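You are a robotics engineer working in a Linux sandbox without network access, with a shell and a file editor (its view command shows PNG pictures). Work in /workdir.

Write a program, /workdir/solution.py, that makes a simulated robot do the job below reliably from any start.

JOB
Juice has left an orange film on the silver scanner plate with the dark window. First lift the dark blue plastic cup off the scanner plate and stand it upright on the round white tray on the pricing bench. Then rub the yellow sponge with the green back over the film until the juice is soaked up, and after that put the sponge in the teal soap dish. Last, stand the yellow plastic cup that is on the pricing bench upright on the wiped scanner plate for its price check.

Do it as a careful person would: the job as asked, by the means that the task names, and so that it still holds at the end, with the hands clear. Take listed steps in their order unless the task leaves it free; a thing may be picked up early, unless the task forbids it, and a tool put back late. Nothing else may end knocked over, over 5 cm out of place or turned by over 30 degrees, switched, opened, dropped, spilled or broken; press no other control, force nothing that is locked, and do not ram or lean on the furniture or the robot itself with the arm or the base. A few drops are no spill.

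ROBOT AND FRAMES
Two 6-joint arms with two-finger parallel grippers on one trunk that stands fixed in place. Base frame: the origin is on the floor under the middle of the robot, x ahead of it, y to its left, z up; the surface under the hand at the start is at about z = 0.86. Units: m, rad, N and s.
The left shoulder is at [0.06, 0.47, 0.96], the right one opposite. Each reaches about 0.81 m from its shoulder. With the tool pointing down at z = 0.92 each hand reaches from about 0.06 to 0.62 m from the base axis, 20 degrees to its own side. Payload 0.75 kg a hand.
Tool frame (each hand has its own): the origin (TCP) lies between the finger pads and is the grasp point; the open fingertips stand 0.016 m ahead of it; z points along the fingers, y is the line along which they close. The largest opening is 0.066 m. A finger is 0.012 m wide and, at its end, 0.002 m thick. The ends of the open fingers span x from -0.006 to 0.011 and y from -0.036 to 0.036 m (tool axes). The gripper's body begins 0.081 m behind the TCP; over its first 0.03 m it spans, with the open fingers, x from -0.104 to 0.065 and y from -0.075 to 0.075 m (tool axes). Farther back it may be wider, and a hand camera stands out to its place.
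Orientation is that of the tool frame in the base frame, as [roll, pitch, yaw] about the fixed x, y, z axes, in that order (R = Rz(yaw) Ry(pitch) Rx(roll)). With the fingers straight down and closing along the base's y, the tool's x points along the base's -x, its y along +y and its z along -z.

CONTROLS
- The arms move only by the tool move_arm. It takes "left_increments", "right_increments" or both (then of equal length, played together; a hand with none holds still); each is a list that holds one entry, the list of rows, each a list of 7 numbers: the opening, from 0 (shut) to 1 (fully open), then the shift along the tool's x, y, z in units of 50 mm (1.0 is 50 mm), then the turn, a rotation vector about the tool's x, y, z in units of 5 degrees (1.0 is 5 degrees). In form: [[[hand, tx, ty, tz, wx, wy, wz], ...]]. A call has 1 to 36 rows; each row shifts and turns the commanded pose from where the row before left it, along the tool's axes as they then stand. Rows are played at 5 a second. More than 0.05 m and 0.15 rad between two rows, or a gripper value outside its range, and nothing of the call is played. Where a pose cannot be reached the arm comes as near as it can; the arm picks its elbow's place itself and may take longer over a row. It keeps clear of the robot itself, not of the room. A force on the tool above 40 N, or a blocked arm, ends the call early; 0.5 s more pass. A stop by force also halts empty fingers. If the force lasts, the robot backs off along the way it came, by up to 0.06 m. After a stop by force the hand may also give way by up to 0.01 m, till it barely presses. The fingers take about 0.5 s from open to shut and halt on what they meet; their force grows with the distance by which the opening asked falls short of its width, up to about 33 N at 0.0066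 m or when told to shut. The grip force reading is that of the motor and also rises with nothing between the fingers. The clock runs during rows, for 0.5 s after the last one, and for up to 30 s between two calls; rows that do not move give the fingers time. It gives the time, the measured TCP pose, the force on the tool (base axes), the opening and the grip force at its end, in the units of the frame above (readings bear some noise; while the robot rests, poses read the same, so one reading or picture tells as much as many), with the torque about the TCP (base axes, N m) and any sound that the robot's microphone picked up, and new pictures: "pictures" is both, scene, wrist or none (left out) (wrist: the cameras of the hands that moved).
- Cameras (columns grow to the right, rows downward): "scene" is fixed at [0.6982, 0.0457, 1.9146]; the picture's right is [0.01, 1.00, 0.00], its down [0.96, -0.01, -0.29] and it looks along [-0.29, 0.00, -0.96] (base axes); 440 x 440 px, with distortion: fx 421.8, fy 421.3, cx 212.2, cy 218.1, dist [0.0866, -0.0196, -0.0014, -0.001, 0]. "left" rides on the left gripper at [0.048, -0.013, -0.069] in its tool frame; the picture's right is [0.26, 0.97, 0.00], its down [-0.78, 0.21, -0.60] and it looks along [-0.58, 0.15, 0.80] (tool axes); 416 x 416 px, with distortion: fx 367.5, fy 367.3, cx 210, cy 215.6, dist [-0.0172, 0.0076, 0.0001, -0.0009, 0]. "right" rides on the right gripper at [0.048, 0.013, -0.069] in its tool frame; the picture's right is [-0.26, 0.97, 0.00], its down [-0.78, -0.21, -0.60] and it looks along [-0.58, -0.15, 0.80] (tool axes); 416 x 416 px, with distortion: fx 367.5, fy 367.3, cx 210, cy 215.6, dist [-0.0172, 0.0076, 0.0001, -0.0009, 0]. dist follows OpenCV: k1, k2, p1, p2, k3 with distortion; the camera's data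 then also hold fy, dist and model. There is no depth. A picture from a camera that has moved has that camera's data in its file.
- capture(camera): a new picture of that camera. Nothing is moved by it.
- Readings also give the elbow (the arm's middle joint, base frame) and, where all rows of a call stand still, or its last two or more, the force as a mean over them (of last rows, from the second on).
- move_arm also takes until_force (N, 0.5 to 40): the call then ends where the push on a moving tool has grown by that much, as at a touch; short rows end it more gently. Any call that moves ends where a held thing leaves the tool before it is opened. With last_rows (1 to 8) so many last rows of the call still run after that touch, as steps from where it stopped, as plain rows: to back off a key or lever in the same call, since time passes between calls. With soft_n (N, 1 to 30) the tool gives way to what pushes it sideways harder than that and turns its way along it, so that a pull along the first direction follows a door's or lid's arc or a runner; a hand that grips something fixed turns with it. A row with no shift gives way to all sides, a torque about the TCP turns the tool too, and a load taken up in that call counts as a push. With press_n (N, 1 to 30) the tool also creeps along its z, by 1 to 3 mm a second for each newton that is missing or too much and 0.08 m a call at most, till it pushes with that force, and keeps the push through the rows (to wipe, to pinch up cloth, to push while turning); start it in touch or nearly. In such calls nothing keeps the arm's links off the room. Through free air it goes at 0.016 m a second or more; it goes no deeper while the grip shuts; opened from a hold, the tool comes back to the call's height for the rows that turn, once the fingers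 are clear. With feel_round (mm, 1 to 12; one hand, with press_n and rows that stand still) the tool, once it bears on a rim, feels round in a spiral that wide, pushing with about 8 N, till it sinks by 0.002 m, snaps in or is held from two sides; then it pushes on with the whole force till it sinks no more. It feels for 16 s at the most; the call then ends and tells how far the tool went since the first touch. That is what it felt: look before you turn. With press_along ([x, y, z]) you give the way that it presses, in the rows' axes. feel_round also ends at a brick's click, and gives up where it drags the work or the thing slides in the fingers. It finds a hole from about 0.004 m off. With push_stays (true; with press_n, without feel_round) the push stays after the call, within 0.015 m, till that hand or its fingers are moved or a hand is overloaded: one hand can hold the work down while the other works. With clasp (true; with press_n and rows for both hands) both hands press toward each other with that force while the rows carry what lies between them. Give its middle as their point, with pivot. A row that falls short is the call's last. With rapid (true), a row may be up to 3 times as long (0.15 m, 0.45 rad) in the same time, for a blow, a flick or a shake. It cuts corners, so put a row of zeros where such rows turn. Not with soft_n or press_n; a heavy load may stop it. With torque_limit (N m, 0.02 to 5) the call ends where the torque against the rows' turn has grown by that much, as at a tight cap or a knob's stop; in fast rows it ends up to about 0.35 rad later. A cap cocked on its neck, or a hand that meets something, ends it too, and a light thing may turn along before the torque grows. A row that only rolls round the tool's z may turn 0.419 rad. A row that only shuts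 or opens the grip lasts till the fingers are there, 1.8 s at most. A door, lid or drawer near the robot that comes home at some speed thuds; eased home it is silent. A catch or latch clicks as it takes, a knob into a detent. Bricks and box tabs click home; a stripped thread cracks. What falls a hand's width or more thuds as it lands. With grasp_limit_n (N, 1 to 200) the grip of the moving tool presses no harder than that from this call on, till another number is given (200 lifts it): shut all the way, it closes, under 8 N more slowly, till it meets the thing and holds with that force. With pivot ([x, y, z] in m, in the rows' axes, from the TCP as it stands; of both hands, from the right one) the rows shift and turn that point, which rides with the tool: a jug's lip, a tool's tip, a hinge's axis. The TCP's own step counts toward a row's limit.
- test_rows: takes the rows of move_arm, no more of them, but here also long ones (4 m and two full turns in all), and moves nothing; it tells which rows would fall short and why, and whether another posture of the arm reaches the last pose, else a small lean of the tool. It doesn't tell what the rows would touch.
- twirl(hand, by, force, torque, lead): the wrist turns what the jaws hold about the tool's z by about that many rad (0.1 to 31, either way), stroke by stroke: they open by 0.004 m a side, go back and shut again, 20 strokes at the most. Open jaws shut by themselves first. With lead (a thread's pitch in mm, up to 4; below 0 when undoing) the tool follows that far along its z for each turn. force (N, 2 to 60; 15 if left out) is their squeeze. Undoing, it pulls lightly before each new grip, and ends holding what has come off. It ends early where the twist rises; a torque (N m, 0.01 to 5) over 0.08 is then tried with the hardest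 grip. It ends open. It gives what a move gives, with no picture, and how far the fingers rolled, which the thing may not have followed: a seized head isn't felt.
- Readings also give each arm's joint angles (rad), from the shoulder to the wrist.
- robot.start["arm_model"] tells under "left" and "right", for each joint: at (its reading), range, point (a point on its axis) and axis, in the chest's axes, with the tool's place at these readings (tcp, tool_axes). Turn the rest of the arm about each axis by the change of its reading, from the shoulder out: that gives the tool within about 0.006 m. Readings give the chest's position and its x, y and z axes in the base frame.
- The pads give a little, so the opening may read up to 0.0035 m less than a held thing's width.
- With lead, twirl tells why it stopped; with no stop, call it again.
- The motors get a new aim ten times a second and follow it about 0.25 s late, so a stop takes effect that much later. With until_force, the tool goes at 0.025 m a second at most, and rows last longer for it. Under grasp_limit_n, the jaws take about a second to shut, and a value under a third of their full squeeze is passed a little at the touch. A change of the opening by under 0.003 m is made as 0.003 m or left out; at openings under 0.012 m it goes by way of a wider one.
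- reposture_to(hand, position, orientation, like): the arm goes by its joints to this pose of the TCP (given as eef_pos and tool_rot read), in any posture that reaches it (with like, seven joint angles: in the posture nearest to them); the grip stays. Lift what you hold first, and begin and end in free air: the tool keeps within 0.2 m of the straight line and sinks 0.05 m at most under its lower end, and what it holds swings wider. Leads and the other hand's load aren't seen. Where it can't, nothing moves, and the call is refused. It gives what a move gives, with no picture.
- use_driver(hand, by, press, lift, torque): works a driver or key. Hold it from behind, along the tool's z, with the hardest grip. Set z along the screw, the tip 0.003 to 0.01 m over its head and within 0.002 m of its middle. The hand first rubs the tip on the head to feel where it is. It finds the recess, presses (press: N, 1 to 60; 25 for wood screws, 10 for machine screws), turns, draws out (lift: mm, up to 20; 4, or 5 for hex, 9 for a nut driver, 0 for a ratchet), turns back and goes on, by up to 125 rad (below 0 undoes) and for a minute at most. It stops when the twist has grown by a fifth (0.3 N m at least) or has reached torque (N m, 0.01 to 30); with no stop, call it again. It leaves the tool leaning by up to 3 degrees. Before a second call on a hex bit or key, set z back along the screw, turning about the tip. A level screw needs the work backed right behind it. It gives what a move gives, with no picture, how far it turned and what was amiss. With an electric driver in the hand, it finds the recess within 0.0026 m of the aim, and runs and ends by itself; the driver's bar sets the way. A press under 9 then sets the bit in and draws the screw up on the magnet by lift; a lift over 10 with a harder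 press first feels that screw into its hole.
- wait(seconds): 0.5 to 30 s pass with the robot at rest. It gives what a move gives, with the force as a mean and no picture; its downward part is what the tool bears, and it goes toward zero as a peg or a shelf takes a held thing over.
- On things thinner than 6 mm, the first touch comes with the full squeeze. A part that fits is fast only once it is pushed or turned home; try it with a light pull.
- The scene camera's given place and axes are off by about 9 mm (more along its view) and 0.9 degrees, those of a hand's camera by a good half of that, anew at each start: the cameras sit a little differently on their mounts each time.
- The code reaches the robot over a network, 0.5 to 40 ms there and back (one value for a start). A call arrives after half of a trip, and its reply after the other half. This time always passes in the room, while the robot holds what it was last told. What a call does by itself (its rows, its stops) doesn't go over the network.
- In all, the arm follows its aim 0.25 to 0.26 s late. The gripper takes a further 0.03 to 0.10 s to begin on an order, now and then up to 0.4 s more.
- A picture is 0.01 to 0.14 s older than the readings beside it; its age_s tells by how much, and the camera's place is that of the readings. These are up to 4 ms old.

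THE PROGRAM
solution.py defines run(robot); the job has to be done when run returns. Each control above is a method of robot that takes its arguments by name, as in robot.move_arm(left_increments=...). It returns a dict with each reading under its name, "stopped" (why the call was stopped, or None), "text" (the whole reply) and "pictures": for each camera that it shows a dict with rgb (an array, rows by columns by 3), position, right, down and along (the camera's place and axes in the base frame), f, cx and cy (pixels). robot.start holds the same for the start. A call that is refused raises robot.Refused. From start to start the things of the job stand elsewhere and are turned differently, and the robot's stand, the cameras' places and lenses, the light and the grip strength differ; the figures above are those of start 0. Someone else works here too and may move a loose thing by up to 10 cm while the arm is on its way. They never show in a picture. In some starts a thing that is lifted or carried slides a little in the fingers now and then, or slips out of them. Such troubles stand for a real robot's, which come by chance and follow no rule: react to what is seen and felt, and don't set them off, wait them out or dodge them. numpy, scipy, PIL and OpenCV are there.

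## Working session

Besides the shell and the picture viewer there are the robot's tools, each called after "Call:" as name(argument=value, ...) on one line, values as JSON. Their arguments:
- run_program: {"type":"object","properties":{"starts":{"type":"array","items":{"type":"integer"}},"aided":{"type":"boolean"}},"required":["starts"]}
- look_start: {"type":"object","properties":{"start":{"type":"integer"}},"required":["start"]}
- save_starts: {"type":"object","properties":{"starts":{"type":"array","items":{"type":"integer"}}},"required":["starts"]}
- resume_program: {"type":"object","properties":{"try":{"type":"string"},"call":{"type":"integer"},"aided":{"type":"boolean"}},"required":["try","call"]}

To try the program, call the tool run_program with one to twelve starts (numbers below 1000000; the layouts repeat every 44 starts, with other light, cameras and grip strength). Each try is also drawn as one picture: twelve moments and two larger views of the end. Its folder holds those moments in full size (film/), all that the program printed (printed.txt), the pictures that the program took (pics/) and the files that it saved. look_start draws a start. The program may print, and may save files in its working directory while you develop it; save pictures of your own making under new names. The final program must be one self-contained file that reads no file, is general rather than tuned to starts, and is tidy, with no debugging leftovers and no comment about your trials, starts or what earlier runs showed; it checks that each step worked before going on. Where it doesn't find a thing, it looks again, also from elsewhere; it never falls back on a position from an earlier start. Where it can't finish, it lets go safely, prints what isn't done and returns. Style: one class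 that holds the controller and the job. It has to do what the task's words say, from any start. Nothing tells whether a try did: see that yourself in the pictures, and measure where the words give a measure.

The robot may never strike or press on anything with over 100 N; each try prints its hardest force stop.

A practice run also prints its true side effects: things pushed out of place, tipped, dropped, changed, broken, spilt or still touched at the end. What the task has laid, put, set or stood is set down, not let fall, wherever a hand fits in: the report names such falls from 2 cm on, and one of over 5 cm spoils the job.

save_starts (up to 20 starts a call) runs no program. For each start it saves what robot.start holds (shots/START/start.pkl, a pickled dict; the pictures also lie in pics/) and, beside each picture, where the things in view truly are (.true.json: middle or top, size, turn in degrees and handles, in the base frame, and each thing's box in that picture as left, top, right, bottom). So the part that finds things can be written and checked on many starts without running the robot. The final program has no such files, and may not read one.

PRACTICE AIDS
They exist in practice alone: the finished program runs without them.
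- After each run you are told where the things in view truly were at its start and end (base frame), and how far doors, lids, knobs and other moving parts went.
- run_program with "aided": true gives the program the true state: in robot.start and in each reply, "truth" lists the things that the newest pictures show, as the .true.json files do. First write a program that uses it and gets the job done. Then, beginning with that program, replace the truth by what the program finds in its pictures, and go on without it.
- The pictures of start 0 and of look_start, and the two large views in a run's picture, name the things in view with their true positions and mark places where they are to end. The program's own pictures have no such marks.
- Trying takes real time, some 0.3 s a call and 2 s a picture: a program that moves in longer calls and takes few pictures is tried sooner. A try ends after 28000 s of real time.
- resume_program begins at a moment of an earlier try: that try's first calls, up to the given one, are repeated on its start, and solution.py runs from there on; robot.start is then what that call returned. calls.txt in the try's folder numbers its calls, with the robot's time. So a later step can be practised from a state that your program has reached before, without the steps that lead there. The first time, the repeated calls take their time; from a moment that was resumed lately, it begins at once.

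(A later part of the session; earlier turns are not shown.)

```bash
cd /workdir && cat dev/p3_arm.py
```

```text
def find_film(view, plate):
    """Points of the plate, in its axes, that lie in orange patches."""
    x, y = np.mgrid[-0.135:0.135:FILM_CELL, -0.095:0.095:FILM_CELL]
    cells = np.stack([x, y, np.zeros(x.shape)], -1)
    pixels = project(view, apply(plate, cells))
    red, green, blue = np.moveaxis(view.rgb, -1, 0)
    orange = (red > 0.56) & (red - blue > 0.14) & (green - blue > 0.05) & (red - green > 0.04)
    seen = sample(view.robot | grown(view.coloured, 3), pixels, outside=1) < 0.1
    film = seen & (sample(orange, pixels, outside=0) > 0.5)
    film = cv2.morphologyEx(film.astype(np.uint8), cv2.MORPH_OPEN, np.ones((2, 2)))
    labels = cv2.connectedComponents(film)[1]
    return cells[(film > 0) & (np.bincount(labels.ravel()) > 6)[labels]]


# ---------------------------------------------------------------- the arms

FILM_CELL = 0.002
MOVING_JOINTS = [0, 1, 3, 4, 5, 6]
STRAIGHT_MARGIN = 0.015  # nearer to straight, the joints' friction reads as an overload
TRAVEL_Z = 1.05
HOVER = 0.036
EMPTY_WIDTH = 0.001
SPONGE_TIPS = 0.011  # height of the fingertips over the foot of a held sponge
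RUB_DEPTH = 0.005  # the soft arm presses with a few newtons when aimed this far below the plate
ATTEMPTS = 16
DETOUR = 12.0  # what it costs a plan to set a thing down and grasp it anew

# The opening before a grasp, the squeeze, the widths that a good grasp gives, how near its aim
# the tool has to come, and the heights over its place by which the thing is lowered until it bears.
CUP_GRIP = SimpleNamespace(opening=0.5, force=18, widths=(EMPTY_WIDTH, 0.02), leeway=0.004,
                           descent=np.arange(0.03, -0.025, -0.006))
SPONGE_GRIP = SimpleNamespace(opening=1.0, force=8, widths=(0.025, 0.064), leeway=0.002,
                              descent=(-0.003,))
GRIPS = {BLUE_CUP: CUP_GRIP, YELLOW_CUP: CUP_GRIP, SPONGE: SPONGE_GRIP}
HOSTS = {BLUE_CUP: TRAY, SPONGE: DISH}


def make_arm(side, start):
    """Sizes, limits and state of one arm: waist, shoulder, elbow and a three-joint wrist."""
    model = start["arm_model"][side]
    mirror = np.sign(model["axis"][0][2])
    signs = np.array([mirror, 1, 1, mirror, 1, mirror])
    joints = np.array(model["at"])[MOVING_JOINTS] * signs
    shoulder, elbow, wrist = np.array(model["point"])[[1, 3, 5]]
    upper = apply(about_z(-joints[0]), elbow - shoulder)
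    arm = SimpleNamespace(
        side=side, signs=signs, shoulder=shoulder + start["chest position"],
        lengths=np.linalg.norm([upper, wrist - elbow, model["tcp"] - wrist], axis=1),
        crook=np.arctan2(upper[0], upper[2]) - joints[1],
        limits=np.array(model["range"])[MOVING_JOINTS],
        offsets=np.zeros(6),  # true joint angles less their readings
        mount=None,  # the hand camera's pose in tool axes
        opening=1.0, load=None)
    rest_at(arm, joints)
    return arm


def rest_at(arm, joints):
    """Make these joint angles the arm's aim, with the command that just holds them."""
    arm.aim, arm.sense, arm.trim = joints, np.zeros(6), np.zeros(6)
    arm.command = joints - joint_lag(arm, joints, arm.sense)


def links(arm, joints):
    """Poses of the waist, the elbow, the wrist and the tool."""
    upper, fore, hand = arm.lengths
    waist = level(*arm.shoulder, joints[0])
    elbow = waist @ about_y(joints[1] + arm.crook) @ frame((0, 0, upper), (0, joints[2] - arm.crook, 0))
    wrist = elbow @ level(0, 0, fore, joints[3])
    return waist, elbow, wrist, wrist @ about_y(joints[4]) @ level(0, 0, hand, joints[5])


def forward(arm, joints):
    return links(arm, joints)[-1]


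def inverse(arm, pose):
    """Joint angles for a pose, drawn in level if it is too far, and the reach left to spare."""
    upper, fore, hand = arm.lengths
    x, y, z = pose[:3, 3] - hand * pose[:3, 2] - arm.shoulder
    longest = upper + fore - STRAIGHT_MARGIN
    out = min(np.hypot(x, y), np.sqrt(longest ** 2 - z ** 2))
    bend = np.arccos((out ** 2 + z ** 2 - upper ** 2 - fore ** 2) / (2 * upper * fore))
    lean = np.arctan2(out, z) - np.arctan2(fore * np.sin(bend), upper + fore * np.cos(bend))
    waist = np.arctan2(y, x)
    wrist = (about_z(waist) @ about_y(lean + bend)).T @ pose
    joints = np.array([waist, lean - arm.crook, bend + arm.crook,
                       np.arctan2(wrist[1, 2], wrist[0, 2]), np.arccos(np.clip(wrist[2, 2], -1, 1)),
                       np.arctan2(wrist[2, 1], -wrist[2, 0])])
    return joints, longest - np.linalg.norm((x, y, z))


def arm_mask(view, arm, joints, width, whole):
    """What the fingers, or the whole arm, cover in a picture."""
    *chain, tool = links(arm, joints)
    finger = FINGER - (0, (FULL_OPENING - width) / 2, 0)
    parts = [apply(tool, finger), apply(tool, finger * (1, -1, 1))]
    if whole:
        girth = np.vstack([ring(0.04, -0.02, 8), ring(0.04, 0.02, 8)])
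        chain = [link[:3, 3] for link in chain] + [apply(tool, (0, 0, -0.11))]
        parts += [apply(tool, RAIL), apply(tool, SPINE)]
        parts += [np.vstack([girth + a, girth + b]) for a, b in zip(chain, chain[1:])]
    return np.any([silhouette(view, part) for part in parts], axis=0)


def bearing(arm, pose):
    """Direction from the shoulder to a pose."""
    return np.arctan2(pose[1, 3] - arm.shoulder[1], pose[0, 3] - arm.shoulder[0])


def strain(arm, pose):
    """How awkward a pose is for the arm; infinite if it cannot be taken."""
    joints, spare = inverse(arm, pose)
    room = np.minimum(joints - arm.limits[:, 0], arm.limits[:, 1] - joints).min()
    if spare < 0 or room < 0.06 or joints[4] < 0.17 or abs(joints[3]) > 2.0:
        return np.inf
    return (8 * max(0, 1 - spare / 0.025) ** 4 + 3 * max(0, 1 - joints[4] / 0.45) ** 2
            + 0.1 * joints[5] ** 2 + 0.2 * joints[3] ** 2)


def drawn_in(arm, pose):
    """The pose, moved toward the shoulder if the arm would be nearly straight."""
    joints, spare = inverse(arm, pose)
    return frame(1.1 * min(0, spare - 0.015) * about_z(joints[0])[:3, 0]) @ pose


def joint_lag(arm, joints, sense):
    """How far weight and friction keep the joints off their command after a move in this sense."""
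    waist, elbow, wrist, tool = links(arm, joints)
    hand = apply(tool, (0.01, 0, -0.12))
    lever = (hand + wrist[:3, 3] / 2 + elbow[:3, 3] - 2.5 * arm.shoulder) @ waist[:3, 0]
    _, pitch, roll = np.cross(hand - wrist[:3, 3], (0, 0, -1)) @ wrist[:3, :3]
    sag = np.array([0, 3.5 + 25 * lever, 7.9, 140 * roll, 140 * pitch - 1.5, 0])
    friction = np.array([2.6, 5 + 17 * lever, 7.5, 2.7, 3.3, 2.7])
    return (sag - friction * sense) / 1000


def line(start, end, step):
    """Poses along a straight line."""
    change = np.linalg.inv(start) @ end
    shift, turn = change[:3, 3], turn_of(change)
    count = int(max(np.linalg.norm(shift), 0.25 * np.linalg.norm(turn)) / step) + 1
    return [start @ frame(shift * k / count, turn * k / count) for k in range(1, count + 1)]


def swing(arm, start, end, step):
    """Poses on a way on which the wrist swings round the shoulder, easing in and out."""
    def polar(pose):
        wrist = pose @ frame((0, 0, -arm.lengths[2]))
        waist = bearing(arm, wrist)
        lean = about_z(-yaw_of(pose)) @ pose @ about_y(np.pi)
        return np.r_[waist, gap(wrist, frame(arm.shoulder)), pose[2, 3],
                     wrap(yaw_of(pose) - waist), turn_of(lean)]

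    a, b = polar(start), polar(end)
    length = np.linalg.norm((b - a) * (max(a[1], b[1]) + 0.1, 1, 1, 0.25, 0.25, 0.25, 0.25))
    share = np.linspace(0, 1, int(1.3 * length / step) + 2)
    poses = []
    for s in share - 0.1 * np.sin(2 * np.pi * share):
        waist, out, z, heading, *lean = a + s * (b - a)
        wrist = level(*arm.shoulder, waist) @ level(out, 0, 0, heading) @ frame(turn=lean)
        poses.append(at_height(wrist @ about_y(np.pi) @ frame((0, 0, arm.lengths[2])), z))
    return poses


def clearance(points, things):
    """Least distance from points to the given things."""
    least = np.inf
    for name, pose in things.items():
        half_x, half_y, rim, height = BULK[name]
        local = (points - pose[:3, 3]) @ pose[:3, :3]
        beside = np.hypot(*np.maximum(np.abs(local[:, :2]) - (half_x, half_y), 0).T) - rim
        least = min(least, np.maximum(beside, np.abs(local[:, 2] - height / 2) - height / 2).min())
    return least


def cup_hold(tilt, side):
    """The tool's pose in a cup's axes when it pinches the wall below the rim.

    The leaning inner finger spans a chord of the wall, which is centred on the cup.
    """
    taper = (CUP_RADIUS - CUP_FOOT) / CUP_HEIGHT
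    sin, cos, slope = np.sin(tilt), np.cos(tilt), np.tan(tilt + 0.1)
    dip = min(0.036, (0.042 - 0.014 * cos) / slope)
    chord = dip * slope + 0.014 * cos
    depth = dip - 0.011 * sin - TIP_LEAD * cos
    radius = CUP_RADIUS - taper * depth - 0.001 - chord ** 2 / (16 * CUP_RADIUS)
    place = (chord / 2 - 0.003 * cos - TIP_LEAD * sin, side * radius, CUP_HEIGHT - depth)
    return frame(place, (-side * taper, 0, 0)) @ about_y(np.pi - tilt)


def sponge_hold(tilt):
    """The tool's pose in the sponge's axes when it grips its long sides."""
    return leaning((-0.002, 0, SPONGE_TIPS + TIP_LEAD * np.cos(tilt) + 0.01 * np.sin(tilt)), 0, tilt)


def straddle(hold, side):
    """Tool poses in the sponge's axes that bring the open fingers round it.

    It barely fits between them, so one finger goes down first and pushes it along.
    """
    first_tip = frame((0, -side * FULL_OPENING / 2, -SPONGE_TIPS)) @ hold
    return [frame((0, side * (SPONGE_WIDTH / 2 + out), z), (-side * roll, 0, 0)) @ first_tip
            for out, z, roll in ((0.0045, 0.04, 0.3), (0.0045, 0.025, 0.3), (-0.004, 0.025, 0.3),
                                 (-0.007, 0.025, 0), (-0.007, SPONGE_TIPS, 0))]


def headroom(name, hold):
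    """How far the tool has to rise from a hold to have its fingertips well over the thing."""
    return BULK[name][3] - apply(hold, TIP_POINTS)[:, 2].min() + 0.008


def holds_for(name):
    """(tilt, hold) for each way to hold a thing."""
    if name == SPONGE:
        return [(tilt, sponge_hold(tilt)) for tilt in np.radians(np.arange(0, 46, 5))]
    return [(tilt, cup_hold(tilt, side)) for tilt in np.radians(np.arange(15, 66, 5)) for side in (1, -1)]


def turns(arm, name, pose):
    """The poses of a thing that look like the given one and that an arm may come at."""
    if name == SPONGE:
        return [pose, pose @ about_z(np.pi)]
    return [level(*pose[:3, 3], bearing(arm, pose) + slant) for slant in np.radians(np.arange(-80, 81, 20))]
```

```bash
cd /workdir && sed -n 1,330p dev/p4_job.py
```

```text
# ---------------------------------------------------------------- controller and job

class ScannerJob:
    """Moves the arms, keeps track of the things and does the four steps in order.

    A RuntimeError means that an attempt has gone wrong; the step then looks anew and retries.
    """

    def __init__(self, robot):
        self.robot = robot
        self.troubles = (RuntimeError, robot.Refused)
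        self.reading = robot.start
        self.arms = [make_arm(side, robot.start) for side in ("left", "right")]
        for arm in self.arms:
            camera = camera_pose(robot.start["pictures"][arm.side])
            arm.mount = arm.told_mount = np.linalg.inv(self.tool(arm)) @ camera
        self.scene_camera = camera_pose(robot.start["pictures"]["scene"])
        self.bench_colours = {}
        self.things = {}
        self.plate = None
        self.calibrated = False
        self.overview = None
        self.film = None
        self.placed = set()

    # ------------------------------------------------------------ moving

    def read_joints(self, arm):
        return np.array(self.reading[f"{arm.side}_joint angles"])[MOVING_JOINTS] * arm.signs

    def tool(self, arm):
        """Where the tool truly is."""
        return forward(arm, self.read_joints(arm) + arm.offsets)

    def aimed(self, arm):
        """Where the tool was last meant to be."""
        return forward(arm, arm.aim + arm.offsets)

    def width(self, arm):
        return self.reading[f"{arm.side}_gripper_width"]

    def play(self, arm, commands, **options):
        """Send joint commands as rows; raises if the robot ends them early."""
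        rows, pose = [], forward(arm, arm.command)
        for command in commands:
            for following in line(pose, forward(arm, command), 0.036):
                change = np.linalg.inv(pose) @ following
                rows.append(np.r_[arm.opening, change[:3, 3] / 0.05,
                                  np.degrees(turn_of(change)) / 5].tolist())
                pose = following
        arm.command = commands[-1]
        for first in range(0, len(rows), 36):
            options[f"{arm.side}_increments"] = [rows[first:first + 36]]
            self.reading = self.robot.move_arm(**options)
            if self.reading["stopped"] or "out of reach" in self.reading["text"]:
                rest_at(arm, self.read_joints(arm))
                raise RuntimeError(f"{arm.side} arm: {self.reading['stopped'] or 'out of reach'}")

    def follow(self, arm, poses):
        """Move through poses, leading each joint by what its friction holds back."""
        commands, turned_at = [], self.read_joints(arm)
        for pose in poses:
            aim = inverse(arm, pose)[0] - arm.offsets
            moving = np.abs(aim - turned_at) > 0.003
            arm.sense = np.where(moving, np.sign(aim - turned_at), arm.sense)
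            turned_at = np.where(moving, aim, turned_at)
            arm.trim = arm.trim * np.exp(-2 * np.abs(aim - arm.aim).max())
            arm.aim = aim
            commands.append(aim + arm.trim - joint_lag(arm, aim, arm.sense))
        self.play(arm, commands + commands[-1:])
        dbg('follow', self, arm, len(poses))

    def settle(self, arm, sideways, otherwise):
        """Trim the command until the tool is this near its aim, along its y and otherwise."""
        for _ in range(4):
            miss = (np.linalg.inv(self.aimed(arm)) @ self.tool(arm))[:3, 3]
            if np.all(np.abs(miss) < (otherwise, sideways, otherwise)):
                return
            error = arm.aim - self.read_joints(arm)
            error[np.abs(error) < 0.0015] = 0
            short = error * arm.sense > 0
            arm.sense = np.where(short | (error == 0), arm.sense, 0.9 * np.sign(error))
            arm.trim = np.clip(arm.trim + error * short, -0.03, 0.03)
            self.play(arm, [arm.aim + arm.trim - joint_lag(arm, arm.aim, arm.sense)] * 2)
            dbg('settle', self, arm, 0)

    def slide(self, arm, *goals, step=0.012):
        """Move in straight lines through the goals."""
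        ends = [self.aimed(arm), *goals]
        self.follow(arm, [pose for a, b in zip(ends, goals) for pose in line(a, b, step)])

    def relax(self, arm):
        """Stop pushing: aim at the place where the tool has come to rest."""
        arm.aim, arm.sense, arm.trim = self.read_joints(arm), np.zeros(6), np.zeros(6)
        self.play(arm, [arm.aim - joint_lag(arm, arm.aim, arm.sense)])

    def set_opening(self, arm, opening, **options):
        arm.opening = opening
        self.play(arm, [arm.command] * 2, **options)
        dbg('open', self, arm, opening)

    def others(self, *names):
        return {name: pose for name, pose in self.things.items() if name not in names}

    def lift_needed(self, arm, pose):
        """How far above a pose the hand has to pass; a load is carried low, but clear of things."""
        if not arm.load:
            return max(0, TRAVEL_Z - pose[2, 3])
        sole = SHAPES[arm.load.name] * (1, 1, 0) - (0, 0, 0.012)
        points = apply(pose, np.vstack([HAND_POINTS, apply(np.linalg.inv(arm.load.hold), sole)]))
        lift = 0.0
        while clearance(points + (0, 0, lift), self.others(arm.load.name)) < 0.02:
            lift += 0.005
        return lift

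    def travel(self, arm, goal):
        """Rise, swing over and come down to the goal, clear of the things on the way."""
        start = self.aimed(arm)
        way = swing(arm, start, goal, 0.016 if arm.load else 0.026)
        lifts, index = np.array([self.lift_needed(arm, pose) for pose in way]), np.arange(len(way))
        way = [drawn_in(arm, raised(pose, np.max(lifts - 0.008 * np.abs(index - k))))
               for k, pose in enumerate(way)]
        self.follow(arm, line(start, way[0], 0.02) + way[1:] + line(way[-1], goal, 0.016))

    def park(self, arm):
        """Take the hand out to its side, where it hides nothing."""
        heading = np.sign(arm.shoulder[1]) * 0.9
        spot = apply(level(*arm.shoulder[:2], TRAVEL_Z + 0.02, heading), (0.26, 0, 0))
        if gap(self.aimed(arm), frame(spot)) > 0.03:
            self.travel(arm, leaning(spot, heading, 0.1))

    def make_way(self, working=None):
        """Park the empty hands, except a working one."""
        for arm in self.arms:
            if arm is not working and not arm.load:
                self.park(arm)

    # ------------------------------------------------------------ seeing

    def look(self, arm=None):
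        """A new view from an arm's hand camera, or from the scene camera."""
        camera = arm.side if arm else "scene"
        picture = self.robot.capture(camera=camera)["pictures"][camera]
        if camera not in self.bench_colours:
            self.bench_colours[camera] = measure_bench_colour(picture)
        pose = self.tool(arm) @ arm.mount if arm else self.scene_camera
        view = make_view(picture, pose, self.bench_colours[camera])
        for shown in [arm] if arm else self.arms:
            view.robot |= arm_mask(view, shown, self.read_joints(shown) + shown.offsets,
                                   self.width(shown), whole=arm is None)
        view.robot = grown(view.robot, 4 if arm else 2)
        dbg('view', camera, view, picture)
        return view

    def viewpoint(self, arm, target, slant):
        """A pose from which the hand camera sees a target, `slant` off the arm's own direction."""
        for heading in bearing(arm, target) + slant * np.array([1, 0.6, 0.3, 0]):
            for tilt in np.arange(-0.1, 0.8, 0.05):
                camera = leaning((0, 0, TRAVEL_Z), heading, tilt) @ arm.mount
                ray = camera[:3, 2] * (target[2, 3] - camera[2, 3]) / camera[2, 2]
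                x, y, _ = target[:3, 3] - camera[:3, 3] - ray
                pose = leaning((x, y, TRAVEL_Z), heading, tilt)
                if strain(arm, pose) < 1 and gap(pose, frame(arm.shoulder)) > 0.2:
                    return pose
        return None

    def views_of(self, arm, target, slants):
        """Views of a target from a hand camera, each from another side."""
        self.make_way(arm)
        for slant in slants:
            pose = self.viewpoint(arm, target, slant)
            if pose is not None:
                self.travel(arm, pose)
                self.reading = self.robot.wait(seconds=0.5)
                yield self.look(arm)

    def nearest_arm(self, pose):
        return min(self.arms, key=lambda arm: gap(pose, frame(arm.shoulder)))

    def lookouts(self):
        """Views of all of the bench: first from above, then from the hands."""
        self.make_way()
        yield self.look()
        for y, x in product((0.1, 0.35, -0.15, -0.4), (0.65, 0.38)):
            spot = level(x, y, BENCH_Z)
            yield from self.views_of(self.nearest_arm(spot), spot, (0,))

    def find_plate(self):
        for view in self.lookouts():
            plate = scan_bench(view, PLATE_MARKS[::3], PLATE_Z, np.radians(np.arange(-90, 90, 5)))
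            if match_plate(view, plate):
                return plate
        raise RuntimeError("the scanner plate was not found")

    def calibrate(self):
        """Find the plate, and from it and the fingers the errors of cameras and wrists."""
        self.plate = self.find_plate()
        self.make_way()
        overhead = match_plate(self.look(), self.plate)
        for arm in self.arms:
            arm.finger_matches, arm.plate_matches = [], []
            for view in self.views_of(arm, self.plate, (0.8, 0, -0.8, -0.4, 0.4)):
                fingers = match_fingers(view, arm.told_mount)
                if fingers:
                    arm.finger_matches.append(fingers)
                    if len(arm.finger_matches) == 1:
                        arm.mount = frame(fingers.change) @ arm.told_mount
                        view = self.look(arm)
                plate = match_plate(view, self.plate)
                dbg('cal', arm.side, fingers and fingers.share, plate and plate.share)
                if plate:
                    arm.plate_matches.append((self.read_joints(arm), plate))
                if arm.finger_matches and len(arm.plate_matches) >= 3:
                    break
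        self.adjust(overhead)
        self.calibrated = True

    def adjust(self, overhead):
        """Fit the plate's pose, the cameras' mounts and the joints' offsets to all matched edges."""
        per_arm = [0.02, 0.004, 0.004, 0.04, 0.04, 0.04] + [0.005] * 3 + [0.007] * 3
        spread = np.array([0.03, 0.03, 0.1] + [0.006, 0.006, 0.01] + [0.01] * 3 + per_arm * 2)
        rough, told_camera = self.plate, camera_pose(self.robot.start["pictures"]["scene"])

        def errors(change):
            self.plate = rough @ level(*change[:2], 0, change[2])
            self.scene_camera = nudged(told_camera, change[3:9])
            misses = [np.zeros(1)]
            if overhead:
                misses.append(2 * edge_errors(overhead, np.linalg.inv(self.scene_camera) @ self.plate))
            for arm, part in zip(self.arms, change[9:].reshape(2, -1)):
                arm.offsets, arm.mount = part[:6], nudged(arm.told_mount, part[6:])
                misses += [edge_errors(match, np.linalg.inv(arm.mount)) for match in arm.finger_matches]
                for joints, match in arm.plate_matches:
                    camera = forward(arm, joints + arm.offsets) @ arm.mount
                    misses.append(edge_errors(match, np.linalg.inv(camera) @ self.plate))
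            return np.concatenate(misses)

        change = np.zeros(len(spread))
        for scale in (20, 1.5):
            change = least_squares(lambda c: np.r_[softened(errors(c), scale) / 3, c / spread],
                                   change, x_scale=spread, max_nfev=25).x
        miss = np.median(np.abs(errors(change)))
        dbg('adjust', miss, np.percentile(np.abs(errors(change)), 90), self.plate, np.round(change[3:] * 1e3).astype(int).tolist())
        if miss > 1.5 or not all(arm.plate_matches for arm in self.arms):
            errors(np.zeros(len(spread)))
            raise RuntimeError("the views of the scanner plate do not agree")

    def survey(self):
        """Clear the view and find all the things anew."""
        self.make_way()
        self.overview = self.look()
        dish, self.things = self.things.get(DISH), {}
        for name in (TRAY, DISH, BLUE_CUP, YELLOW_CUP, SPONGE):
            if not self.note(name, self.overview) and name == DISH and is_filled(self.overview, dish):
                self.things[DISH] = dish
        dbg('survey', self.things)

    def note(self, name, view):
        """Record where a view shows a thing; tells whether it does."""
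        pose = find_thing(view, name)
        if pose is not None:
            rise = (BENCH_Z if name in (TRAY, DISH) else self.floor_under(pose)) - pose[2, 3]
            ray = view.pose[:3, 3] - pose[:3, 3]
            self.things[name] = frame(ray * rise / ray[2]) @ pose
        return pose is not None

    def need(self, *names):
        """Search from elsewhere for those of the things that the last survey missed."""
        for name in names:
            if name not in self.things and not any(self.note(name, view) for view in self.lookouts()):
                raise RuntimeError(f"the {name} was not found")

    def gauge_dish(self):
        """See the dish from close by, and make the scene camera agree with that."""
        rough = self.things[DISH]
        for view in self.views_of(self.nearest_arm(rough), rough, (0,)):
            pose = find_thing(view, DISH, rough)
            dbg('gauge', rough, pose)
            if pose is not None and gap(pose, rough) < 0.012:
                self.things[DISH] = at_height(pose, BENCH_Z)
                self.scene_camera = frame((self.things[DISH] - rough)[:3, 3]) @ self.scene_camera

    def on_plate(self, pose, margin):
        local = np.linalg.inv(self.plate) @ pose
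        return bool(np.all(np.abs(local[:2, 3]) < np.array(PLATE_SIZE) / 2 - margin))

    def floor_under(self, pose):
        if TRAY in self.things and gap(pose, self.things[TRAY]) < TRAY_RADIUS:
            return BENCH_Z + TRAY_FLOOR
        if DISH in self.things and gap(pose, self.things[DISH]) < DISH_WIDTH / 2:
            return BENCH_Z + DISH_FLOOR
        return PLATE_Z if self.on_plate(pose, 0) else BENCH_Z

    def sight(self, arm, name, expected):
        """The thing's pose as the hand camera sees it; raises if it is not where expected."""
        pose = find_thing(self.look(arm), name, expected)
        if pose is None or gap(pose, expected) > 0.02:
            raise RuntimeError(f"the {name} is no longer where it was")
        yaw = yaw_of(expected)
        if name == SPONGE:
            yaw += wrap(yaw_of(pose) - yaw, np.pi)
        return level(*pose[:3, 3], yaw)

    def inspect_plate(self, arm, slants):
        """What there is of the film, as seen from above and with a hand camera."""
        views = [self.look(), *self.views_of(arm, self.plate @ frame((-0.04, 0, 0)), slants)]
        dbg('film', [len(find_film(view, self.plate)) for view in views])
        return np.vstack([find_film(view, self.plate) for view in views])

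    def find_juice(self):
        for slant in (0, 0.7, -0.7):
            film = self.inspect_plate(self.nearest_arm(self.plate), (slant,))
            if len(film):
                return film
        raise RuntimeError("the juice film was not found")

    # ------------------------------------------------------------ planning

    def cost(self, arm, poses, name):
        """How hard it is to take the given poses with, or at, the named thing."""
        worst = 0
        for pose in poses:
            worst = max(worst, strain(arm, pose))
            if worst == np.inf:
                return worst
        body = np.vstack([apply(pose, HAND_POINTS) for pose in poses])
        room = min(clearance(body, self.others(name)), body[:, 2].min() - BENCH_Z)
        return np.inf if room < 0.004 else worst + (max(0, 0.025 - room) / 0.01) ** 2
```

```bash
cd /workdir && sed -n 331,650p dev/p4_job.py; cat dev/p5_debug.py; cat dev/x6.py; cat dev/ed.py; cat dev/sum.py; cat dev/plans.py
```

```text
    def cheapest(self, arm, name, hold, places):
        """(cost, pose) of the best way to have a thing, in this hold, at a (cost, pose) place."""
        best, rise = (np.inf, None), headroom(name, hold)
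        for extra, place in sorted(places, key=lambda place: place[0]):
            if extra >= best[0]:
                break
            for pose in turns(arm, name, place):
                cost = extra + self.cost(arm, [raised(pose @ hold, rise), pose @ hold], name)
                if cost < best[0]:
                    best = (cost, pose)
        return best

    def goal_places(self, name):
        """(cost, pose) places where a thing is to end; a cup may stop short of the middle."""
        if name == SPONGE:
            return [(0, raised(self.things[DISH], DISH_FLOOR))]
        middle = raised(self.things[TRAY], TRAY_FLOOR) if name == BLUE_CUP else self.plate
        return [((short / 0.03) ** 2, frame(-short * about_z(bearing(arm, middle))[:3, 0]) @ middle)
                for arm, short in product(self.arms, np.arange(0, 0.071, 0.01))]

    def free_spots(self, name):
        """Places on the bare bench that have room for a thing."""
        view, spots = self.overview, []
        bare = (view.saturation < 0.15) & (np.abs(view.value - 0.95) < 0.4)
        for x, y in product(np.arange(0.3, 0.51, 0.04), np.arange(-0.52, 0.53, 0.04)):
            spot = level(x, y, BENCH_Z)
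            round_it = apply(spot, np.vstack([ring(radius, 0) for radius in (0.02, 0.04, 0.06)]))
            if (sample(bare, project(view, round_it), outside=0).mean() > 0.95
                    and clearance(round_it, self.others(name)) > 0.015 and not self.on_plate(spot, -0.06)):
                spots.append(spot)
        return spots

    def rest_places(self, name):
        """(cost, pose) places where a thing can wait for a new grasp by either hand."""
        return [(DETOUR + max(gap(spot, frame(arm.shoulder)) / 0.6 for arm in self.arms) ** 8, spot)
                for spot in self.free_spots(name)]

    def strokes(self, arm, hold):
        """(cost, poses) of the sponge that rub it from side to side over the film."""
        best = (np.inf, None)
        middle = frame(apply(self.plate, self.film.mean(axis=0)))
        for slant, inset in product(np.radians(np.arange(-60, 61, 15)), (0.01, 0.02, 0.03, 0.038)):
            axes = middle @ about_z(bearing(arm, middle) + slant)
            local = apply(np.linalg.inv(axes) @ self.plate, self.film)
            (near, right, _), (far, left, _) = local.min(axis=0), local.max(axis=0)
            rows = np.linspace(min(near + 0.01, far - inset), far - inset, 3)
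            poses = [axes @ frame((x, y, 0)) for x in rows
                     for y in (right - 0.005, left + 0.005, right - 0.005)]
            cost = slant ** 2 + (inset / 0.025) ** 3
            if cost < best[0]:
                cost += self.cost(arm, [pose @ hold for pose in poses], SPONGE)
                best = min(best, (cost, poses), key=lambda choice: choice[0])
        return best

    def plan_grasp(self, name, places):
        """(cost, arm, hold, the thing's pose) of the grasp that best gets it to one of the places."""
        plans, rests = [(np.inf, None, None, None)], self.rest_places(name)
        for arm, (tilt, hold) in product(self.arms, holds_for(name)):
            cost, pick = self.cheapest(arm, name, hold, [((tilt / 0.6) ** 3, self.things[name])])
            if cost == np.inf:
                continue
            onward = self.cheapest(arm, name, hold, places + rests)[0]
            if name == SPONGE and len(self.film):
                onward = min(onward + self.strokes(arm, hold)[0],
                             2 * DETOUR + self.cheapest(arm, name, hold, rests)[0])
            plans.append((cost + onward, arm, hold, pick))
            dbg('cand', plans[-1][0], name, arm.side, np.degrees(tilt), cost, onward)
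        return min(plans, key=lambda plan: plan[0])

    def in_the_way(self, name):
        """Whether the yellow cup stands where the hand needs room to work with the named thing."""
        if name == YELLOW_CUP or YELLOW_CUP not in self.things:
            return False
        cost = self.plan_grasp(name, self.goal_places(name))[0]
        if cost < DETOUR:
            return False
        cup = self.things.pop(YELLOW_CUP)
        unhindered = self.plan_grasp(name, self.goal_places(name))[0]
        self.things[YELLOW_CUP] = cup
        return cost > unhindered + DETOUR / 2

    # ------------------------------------------------------------ handling

    def carrier(self):
        return next((arm for arm in self.arms if arm.load), None)

    def holds(self, arm):
        return arm.opening == 0 and self.width(arm) > EMPTY_WIDTH

    def check_load(self, arm):
        dbg('holds', self.look(arm) and 0, self.tool(arm) @ np.linalg.inv(arm.load.hold))
        if not self.holds(arm):
            raise RuntimeError(f"the {arm.load.name} is not in the hand")

    def reach_round_sponge(self, arm, sponge, hold):
        ways = [[sponge @ pose for pose in straddle(hold, side)] for side in (1, -1)]
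        above, beside, *onward = min(ways, key=lambda way: self.cost(arm, way, SPONGE))
        self.slide(arm, above, beside, step=0.007)
        self.settle(arm, 0.004, 0.003)
        self.sight(arm, SPONGE, sponge)
        self.slide(arm, *onward, step=0.006)
        self.settle(arm, 0.004, 0.003)

    def pick(self, name, places):
        """Grasp a thing that is to go to one of the places and lift it a little; gives the arm."""
        _, arm, hold, pose = self.plan_grasp(name, places)
        if arm is None:
            raise RuntimeError(f"no hand can take the {name}")
        self.make_way(arm)
        arm.opening = 1.0
        rise, back = headroom(name, hold), 0.03 + 0.045 * abs(hold[0, 2] / hold[2, 2])
        self.travel(arm, pose @ frame((-back, 0, rise + 0.02)) @ hold)
        pose = self.sight(arm, name, pose)
        grip = GRIPS[name]
        arm.opening = grip.opening
        self.slide(arm, raised(pose @ hold, rise))
        self.settle(arm, 0.004, 0.005)
        pose = self.sight(arm, name, pose)
        arm.load = SimpleNamespace(name=name, hold=hold)
        self.placed.discard(name)
        if name == SPONGE:
            self.reach_round_sponge(arm, pose, hold)
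        else:
            self.slide(arm, pose @ hold, step=0.008)
            self.settle(arm, 0.003, 0.003)
        dbg('look', self.look(arm) and 0)
        self.set_opening(arm, 0.0, grasp_limit_n=grip.force)
        if not grip.widths[0] < self.width(arm) < grip.widths[1]:
            self.let_go(arm)
            raise RuntimeError(f"the fingers have missed the {name}")
        self.slide(arm, raised(self.aimed(arm), HOVER))
        self.check_load(arm)
        return arm

    def stand_aside(self, arm, target):
        """Carry the load to where the arm hides least of what is round a target."""
        name, hold = arm.load.name, arm.load.hold
        pixels = project(self.overview, apply(target, np.vstack([ring(0.05, 0), ring(0.12, 0)])))
        choices = []
        for spot in self.free_spots(name):
            pose = raised(spot @ about_z(bearing(arm, spot)) @ hold, HOVER)
            hidden = arm_mask(self.overview, arm, inverse(arm, pose)[0], FULL_OPENING, whole=True)
            choices.append((self.cost(arm, [pose], name) + 10 * sample(hidden, pixels, outside=0).mean()
                            + 5 * abs(pose[1, 3] - 0.6 * arm.shoulder[1]), pose))
        cost, pose = min(choices, key=lambda choice: choice[0], default=(np.inf, None))
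        if cost == np.inf:
            raise RuntimeError("there is no room to stand aside")
        self.travel(arm, pose)

    def bring(self, arm):
        """Carry the load over its place, following a tray or dish that is moved; gives the place."""
        name, hold = arm.load.name, arm.load.hold
        host = HOSTS.get(name)
        for _ in range(4):
            places = self.goal_places(name) + self.rest_places(name)
            cost, place = self.cheapest(arm, name, hold, places)
            if place is None:
                raise RuntimeError(f"no place for the {name} is in reach")
            self.travel(arm, raised(place @ hold, HOVER))
            self.settle(arm, GRIPS[name].leeway, 2 * GRIPS[name].leeway)
            self.check_load(arm)
            if host is None or cost >= DETOUR:
                return place
            expected = self.things[host]
            seen = find_thing(self.look(), host, expected)
            if seen is not None and gap(seen, expected) < 0.008:
                return place
            self.stand_aside(arm, expected)
            self.note(host, self.look())
            if gap(self.things[host], expected) < 0.004:
                host = None
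        raise RuntimeError(f"the {host} does not stay in its place")

    def let_go(self, arm):
        """Open, draw the hand up, and shut it once more to feel that nothing has come along."""
        name, hold = arm.load.name, arm.load.hold
        self.relax(arm)
        self.set_opening(arm, GRIPS[name].opening)
        self.slide(arm, raised(self.aimed(arm), headroom(name, hold) + 0.02), step=0.008)
        self.set_opening(arm, 0.0)
        dbg('release', self.width(arm), self.look(arm) and 0)
        if self.holds(arm):
            raise RuntimeError(f"the {name} has stuck between the fingers")
        arm.load, arm.opening = None, 1.0

    def set_down(self, arm, place):
        """Lower the load until it bears on its place and holds the tool back, then let go."""
        name, lags = arm.load.name, []
        for height in GRIPS[name].descent:
            self.slide(arm, raised(place @ arm.load.hold, height), step=0.0065)
            lags.append(self.tool(arm)[2, 3] - self.aimed(arm)[2, 3])
            if lags[-1] > max(0, np.median(lags)) + 0.005:
                break
        dbg('lags', np.round(np.array(lags) * 1e3), self.look(arm) and 0)
        self.let_go(arm)
        self.things[name] = place

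    def lay_aside(self, arm, places):
        """Set the load down at the best of some places on the bench."""
        _, place = self.cheapest(arm, arm.load.name, arm.load.hold, places)
        if place is None:
            raise RuntimeError(f"no place for the {arm.load.name} is in reach")
        self.travel(arm, raised(place @ arm.load.hold, HOVER))
        self.check_load(arm)
        self.set_down(arm, place)

    def take(self, name):
        """The arm that holds the thing, which is picked up if need be."""
        arm = self.carrier()
        if arm and arm.load.name == name:
            return arm
        if arm or self.in_the_way(name):
            busy = [self.plate, *self.others(YELLOW_CUP).values()]
            places = [(sum((0.2 / gap(spot, pose)) ** 4 for pose in busy), spot)
                      for spot in self.free_spots(YELLOW_CUP)]
            self.lay_aside(arm or self.pick(YELLOW_CUP, places), places)
            self.survey()
            self.need(name, HOSTS[name])
        if name == SPONGE:
            self.gauge_dish()
        return self.pick(name, self.goal_places(name))

    def put_away(self, name):
        self.need(name, HOSTS.get(name, name))
        if not self.is_home(name):
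            arm = self.take(name)
            self.set_down(arm, self.bring(arm))
            self.placed.add(name)

    def wipe(self):
        """Rub the sponge over the film once, then see what is left of it."""
        self.need(SPONGE, DISH)
        if self.film is None:
            self.film = self.find_juice()
        arm = self.take(SPONGE)
        hold = arm.load.hold
        _, poses = self.strokes(arm, hold)
        if poses is None:
            self.lay_aside(arm, self.rest_places(SPONGE))
            return
        self.travel(arm, raised(poses[0] @ hold, 0.025))
        self.check_load(arm)
        self.slide(arm, *(raised(pose @ hold, -RUB_DEPTH) for pose in poses))
        self.slide(arm, raised(poses[-1] @ hold, 0.03))
        self.check_load(arm)
        self.stand_aside(arm, self.plate)
        other, = (each for each in self.arms if each is not arm)
        slants = -np.sign(other.shoulder[1]) * np.array([0.7, 0.3])
        self.film = self.inspect_plate(other, slants)
        self.make_way()

    # ------------------------------------------------------------ the job

    def is_home(self, name):
        """Whether a thing has been put in its place and was last seen there."""
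        if name not in self.placed or not {name, HOSTS.get(name, name)} <= set(self.things):
            return False
        if name == YELLOW_CUP:
            return self.on_plate(self.things[name], CUP_RADIUS)
        return gap(self.things[name], self.things[HOSTS[name]]) < (0.015 if name == SPONGE else 0.085)

    def undone(self):
        """The steps that remain, each with its words."""
        wiped = self.film is not None and len(self.film) == 0
        steps = [(self.is_home(BLUE_CUP), "stand the blue cup on the tray", partial(self.put_away, BLUE_CUP)),
                 (wiped, "soak up the juice", self.wipe),
                 (self.is_home(SPONGE), "put the sponge in the soap dish", partial(self.put_away, SPONGE)),
                 (self.is_home(YELLOW_CUP), "stand the yellow cup on the plate",
                  partial(self.put_away, YELLOW_CUP))]
        return [(words, step) for done, words, step in steps if not done]

    def advance(self):
        """Look how things stand and do the next step; tells whether the job is done instead."""
        if not self.calibrated:
            self.calibrate()
        if self.carrier() and not self.holds(self.carrier()):
            self.let_go(self.carrier())
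        self.make_way()
        if not self.carrier():
            self.survey()
        for words, step in self.undone():
            dbg('STEP', words)
            step()
            return False
        return True

    def give_up(self):
        """Set down what is held, on the bare bench if that works, and clear the hands away."""
        arm = self.carrier()
        if arm:
            with suppress(*self.troubles):
                self.lay_aside(arm, self.rest_places(arm.load.name))
        with suppress(*self.troubles):
            if self.carrier():
                pose = self.aimed(arm) @ np.linalg.inv(arm.load.hold)
                self.set_down(arm, at_height(pose, self.floor_under(pose)))
            self.make_way()

    def run(self):
        reason = "too many attempts"
        for _ in range(ATTEMPTS):
            try:
                if self.advance():
                    dbg('DONE')
                    return
            except self.troubles as trouble:
                reason = str(trouble)
                dbg('TROUBLE', reason)
        self.give_up()
        print(f"Not done: {'; '.join(words for words, _ in self.undone())} ({reason})")


def run(robot):
    ScannerJob(robot).run()


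import pickle as _pk, traceback as _tb
_L=[]; _V=[]; _S={'n':0,'t':0,'truth':[],'cand':[]}
def _f(a):
    if isinstance(a,np.ndarray) and a.shape==(4,4): return '(%.0f %.0f %.0f y%.0f)'%(*(a[:3,3]*1e3),np.degrees(yaw_of(a)))
    if isinstance(a,np.ndarray): return str(np.round(a,3).tolist())
    if isinstance(a,dict): return ' '.join(k[:2]+_f(v) for k,v in a.items())
    if isinstance(a,(list,tuple)): return '['+' '.join(_f(x) for x in a)+']'
    if isinstance(a,(float,np.floating)): return '%.3g'%a
    return str(a)
def _truth():
    o=[]
    for t in _S['truth']:
        if t['name'] in('plastic cup','round tray','soap dish','sponge'):
            o.append('%s(%.0f %.0f %.0f %s)'%(t['name'][:2],*(np.array(t['centre'])*1e3),'top%.0f'%(t['top_z']*1e3) if 'top_z' in t else 't%s'%t.get('tilt')))
    old=_S.get('old',[]); _S['old']=o
    return ' '.join(x for x in o if x not in old)
def dbg(tag,*a):
    if tag=='cand': _S['cand'].append(a); return
    if _S['cand']: _L.append('      plan '+_f(min(_S['cand'],key=lambda c:c[0]))); _S['cand']=[]
    if tag in('follow','settle','open'):
        j,arm,n=a; T=j.tool(arm); A=j.aimed(arm); e=apply(about_z(-yaw_of(A)),T[:3,3]-A[:3,3])*1e3
        s='%s %s %s e[%.1f %.1f %.1f] r%.1f F%s w%.1f/%.0f'%(arm.side[0],n,_f(T),*e,np.degrees(np.linalg.norm(turn_of(np.linalg.inv(A)@T))),_f([round(x) for x in j.reading[arm.side+'_ft_force']]),j.width(arm)*1e3,j.reading[arm.side+'_finger_force'])
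    elif tag=='view':
        _V.append(dict(cam=a[0],pose=a[1].pose,robot=np.packbits(a[1].robot),pic=a[2],truth=_S['truth'],call=_S['n'],bench=_S['job'].bench_colours[a[0]],plate=_S['job'].plate,tools={m.side:_S['job'].tool(m) for m in _S['job'].arms},things=dict(_S['job'].things)))
        s='#%d %s %s'%(len(_V)-1,a[0],_truth())
    else: s=' '.join(_f(x) for x in a)
    _L.append('%d %.0fs %s %s'%(_S['n'],_S['t'],tag,s))
class _R:
    def __init__(s,r): s.r=r; s.start=r.start; s.Refused=r.Refused; _S['truth']=r.start.get('truth',[])
    def __getattr__(s,n):
        def f(**k):
            _S['n']+=1; o=getattr(s.r,n)(**k); _S['t']=o.get('clock',_S['t']); _S['truth']=o.get('truth') or _S['truth']
            x=[l for l in o['text'].split('\n') if not l.startswith(('left_','right_','chest','clock')) and 'joints allow' not in l]
            if n!='capture' and (x or o['stopped']): dbg('TEXT',(o['stopped'] or str(x))[:110])
            if n=='capture' and 'cap' not in _S: _S['cap']=1; dbg('keys',list(o)[:6])
            return o
        return f
_P=[]; _play=ScannerJob.play
def _logplay(s,arm,commands,**k):
    q=s.read_joints(arm); ok=False
    try: _play(s,arm,commands,**k); ok=True
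    finally: _P.append((_S['n'],arm.side,np.array(commands),q,s.read_joints(arm),ok,arm.load and arm.load.name))
ScannerJob.play=_logplay
def run(robot):
    try:
        _S['job']=ScannerJob(_R(robot)); _S['job'].run()
    except Exception as e:
        _L.append(_tb.format_exc()[-700:]); print('CRASH',repr(e))
    finally:
        open('log.txt','w').write('\n'.join(_L)+'\n'); _pk.dump(_V,open('views.pkl','wb')); _pk.dump(_P,open('moves.pkl','wb'))

def _sp(self,arm):
    self.v=self.look(arm); t=[t for t in _S['truth'] if t['name']=='sponge']
    if not t: _S['z']=0; return '?'
    t=t[0]; d=apply(about_z(-yaw_of(self.tool(arm))),np.array(t['centre'])-self.tool(arm)[:3,3])*1e3
    _S['z']=t['top_z']; _S['y']=d[1]
    return '%.0f,%.0f+%.0f'%(d[1],t['centre'][2]*1e3-860,(t['top_z']-t['centre'][2])*1e3)
def _exp(self):
    self.calibrate(); self.film=np.zeros((0,3)); self.survey()
    _,arm,hold,pose=self.plan_grasp(SPONGE,self.goal_places(SPONGE)); home=pose; hold=sponge_hold(0.5); self.travel(arm,raised(pose@hold,0.045)); _sp(self,arm); y0=_S['y']
    for k in range(60):
      try:
        v=k%5; side=1 if k%2 else -1
        p=find_thing(self.v,SPONGE,home)
        if p is None or gap(p,home)>0.015:
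            self.survey(); p=self.things.get(SPONGE)
            if p is None: dbg('REL','lost'); return
            p=level(*p[:2,3],BENCH_Z,yaw_of(home)+wrap(yaw_of(p)-yaw_of(home),np.pi)); self.travel(arm,raised(p@hold,0.045)); p=self.sight(arm,SPONGE,p)
        pose=level(*p[:2,3],BENCH_Z,yaw_of(home)+wrap(yaw_of(p)-yaw_of(home),np.pi)); h=hold
        if v==4:
            s=np.sign(wrap(bearing(arm,home)-yaw_of(home)))
            h=level(-SPONGE_LENGTH/2,-s*SPONGE_WIDTH/2,0,s*np.pi/4)@frame((0.014,0,0))@hold
            self.slide(arm,raised(pose@h,0.03)); self.settle(arm,0.003,0.003); self.slide(arm,pose@h,step=0.007); self.settle(arm,0.003,0.003)
        else:
            above,beside,*on=[pose@q for q in straddle(hold,side)]
            self.slide(arm,above,beside,step=0.007); self.settle(arm,0.004,0.003); self.slide(arm,*on,step=0.006)
        self.set_opening(arm,0.0,grasp_limit_n=8); w=self.width(arm); self.slide(arm,raised(self.aimed(arm),0.02),raised(home@h,0.02),raised(home@h,-0.002)); w2=self.width(arm); self.set_opening(arm,1.0)
        H=home@h; P=lambda x,y,z:home@frame((x,y,z))@h
        if v==0: self.slide(arm,P(0,0,0.045),step=0.008)
        if v==1:
            ft=frame((0,-side*FULL_OPENING/2,-SPONGE_TIPS))@hold
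            self.slide(arm,*[home@frame((0,side*(SPONGE_WIDTH/2+o),z),(-side*r,0,0))@ft for o,z,r in((-0.003,0.024,0),(-0.005,0.024,0.3),(0.004,0.024,0.3),(0.004,0.045,0.3))],P(0,0,0.045),step=0.006)
        if v==2: self.slide(arm,P(-0.02,0,0.008),P(-0.065,0,0.008),P(-0.065,0,0.045),P(0,0,0.045),step=0.008)
        if v==3: self.slide(arm,P(0,0,0.008),P(-0.05,0,0.03),P(-0.04,0,0.045),P(0,0,0.045),step=0.008)
        if v==4: self.slide(arm,frame(-0.012*about_z(yaw_of(H))[:3,0])@H,frame(-0.012*about_z(yaw_of(H))[:3,0])@raised(H,0.045),raised(home@hold,0.045),step=0.01)
        s=_sp(self,arm); o=''
        for _ in range(4):
            if _S['z']<0.896: break
            o+='S'; sh=0.003*np.sign(_S['y']-y0)
            self.slide(arm,P(0,0,-0.004),P(0,sh,-0.004),P(0,sh,0.045),step=0.008); s+=' '+_sp(self,arm)
        dbg('REL','V%d'%v,o or 'ok','w%.0f/%.0f'%(w*1e3,w2*1e3),s)
        if _S['z']>0.896: self.slide(arm,raised(self.aimed(arm),0.012)); self.set_opening(arm,0.3); self.set_opening(arm,1.0); _sp(self,arm)
      except RuntimeError as e:
        dbg('REL','V%d'%v,'ERR',str(e)[-70:-40]); self.set_opening(arm,1.0); self.slide(arm,raised(self.aimed(arm),0.04),raised(home@hold,0.045)); _sp(self,arm)
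ScannerJob.run=_exp
def sub(f,a,b):
    p='/workdir/dev/'+{1:'p1_geometry.py',2:'p2_vision.py',3:'p3_arm.py',4:'p4_job.py',5:'p5_debug.py'}[f]; s=open(p).read()
    if isinstance(a,tuple):
        i=s.index(a[0]); j=s.index(a[1],i+1) if a[1] else len(s); s=s[:i]+b+s[j:]
    else:
        assert s.count(a)==1,(s.count(a),a); s=s.replace(a,b)
    open(p,'w').write(s)
import sys,glob,re
for d in sorted(glob.glob(f'/workdir/runs/{sys.argv[1]}_*'),key=lambda d:int(d.split('start')[1])):
    L=open(d+'/log.txt').read().split('\n'); o=[]
    for i,l in enumerate(L):
        w=l.split(' ',3)
        if len(w)<3: continue
        if w[2]=='TROUBLE': o.append(f'{w[0]}:'+re.sub(r'stopped in row \d+ \(\w+ hand\): |; the commanded.*','',w[3])[:60])
        elif w[2]=='TEXT' and 'stopped in' not in l: o.append(f'{w[0]}:'+w[3][:50])
        elif w[2]=='film': o.append('film'+w[3].split(']')[0]+']')
        elif w[2]=='DONE': o.append('DONE')
        elif w[2]=='NOTE': o.append(f'{w[0]}:'+w[3])
    print(d.split('start')[1],'|',' ; '.join(o))
exec(open('/workdir/dev/lay.py').read())
from multiprocessing import Pool
def one(i):
    j=job(i); pic=j.reading['pictures']['scene']; j.overview=make_view(pic,camera_pose(pic),measure_bench_colour(pic))
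    j.overview.saturation[:]=0; j.overview.value[:]=1
    j.film=np.array([(-.06+.03*np.cos(a),.015+.035*np.sin(a),0) for a in np.arange(0,6.3,.3)]); o=f'{i}'
    for n in(BLUE_CUP,SPONGE,YELLOW_CUP):
        t=time.time()
        if j.in_the_way(n):
            busy=[j.plate,*j.others(YELLOW_CUP).values()]; places=[(sum((0.2/gap(s,p))**4 for p in busy),s) for s in j.free_spots(YELLOW_CUP)]
            c,a,h,p=j.plan_grasp(YELLOW_CUP,places); j.things[YELLOW_CUP]=j.cheapest(a,YELLOW_CUP,h,places)[1]; o+=f' ASIDE {c:.1f} {j.things[YELLOW_CUP][:2,3]}'
        c,a,h,p=j.plan_grasp(n,j.goal_places(n)); o+=f' {a.side[0]}{np.degrees(np.arccos(-h[2,2])):.0f}:{c:.0f}'
        if time.time()-t>8: o+=f'({time.time()-t:.0f}s)'
        j.things[n]=j.goal_places(n)[0][1]
    return o
with Pool(4) as P: print(' | '.join(P.map(one,range(40))))
```

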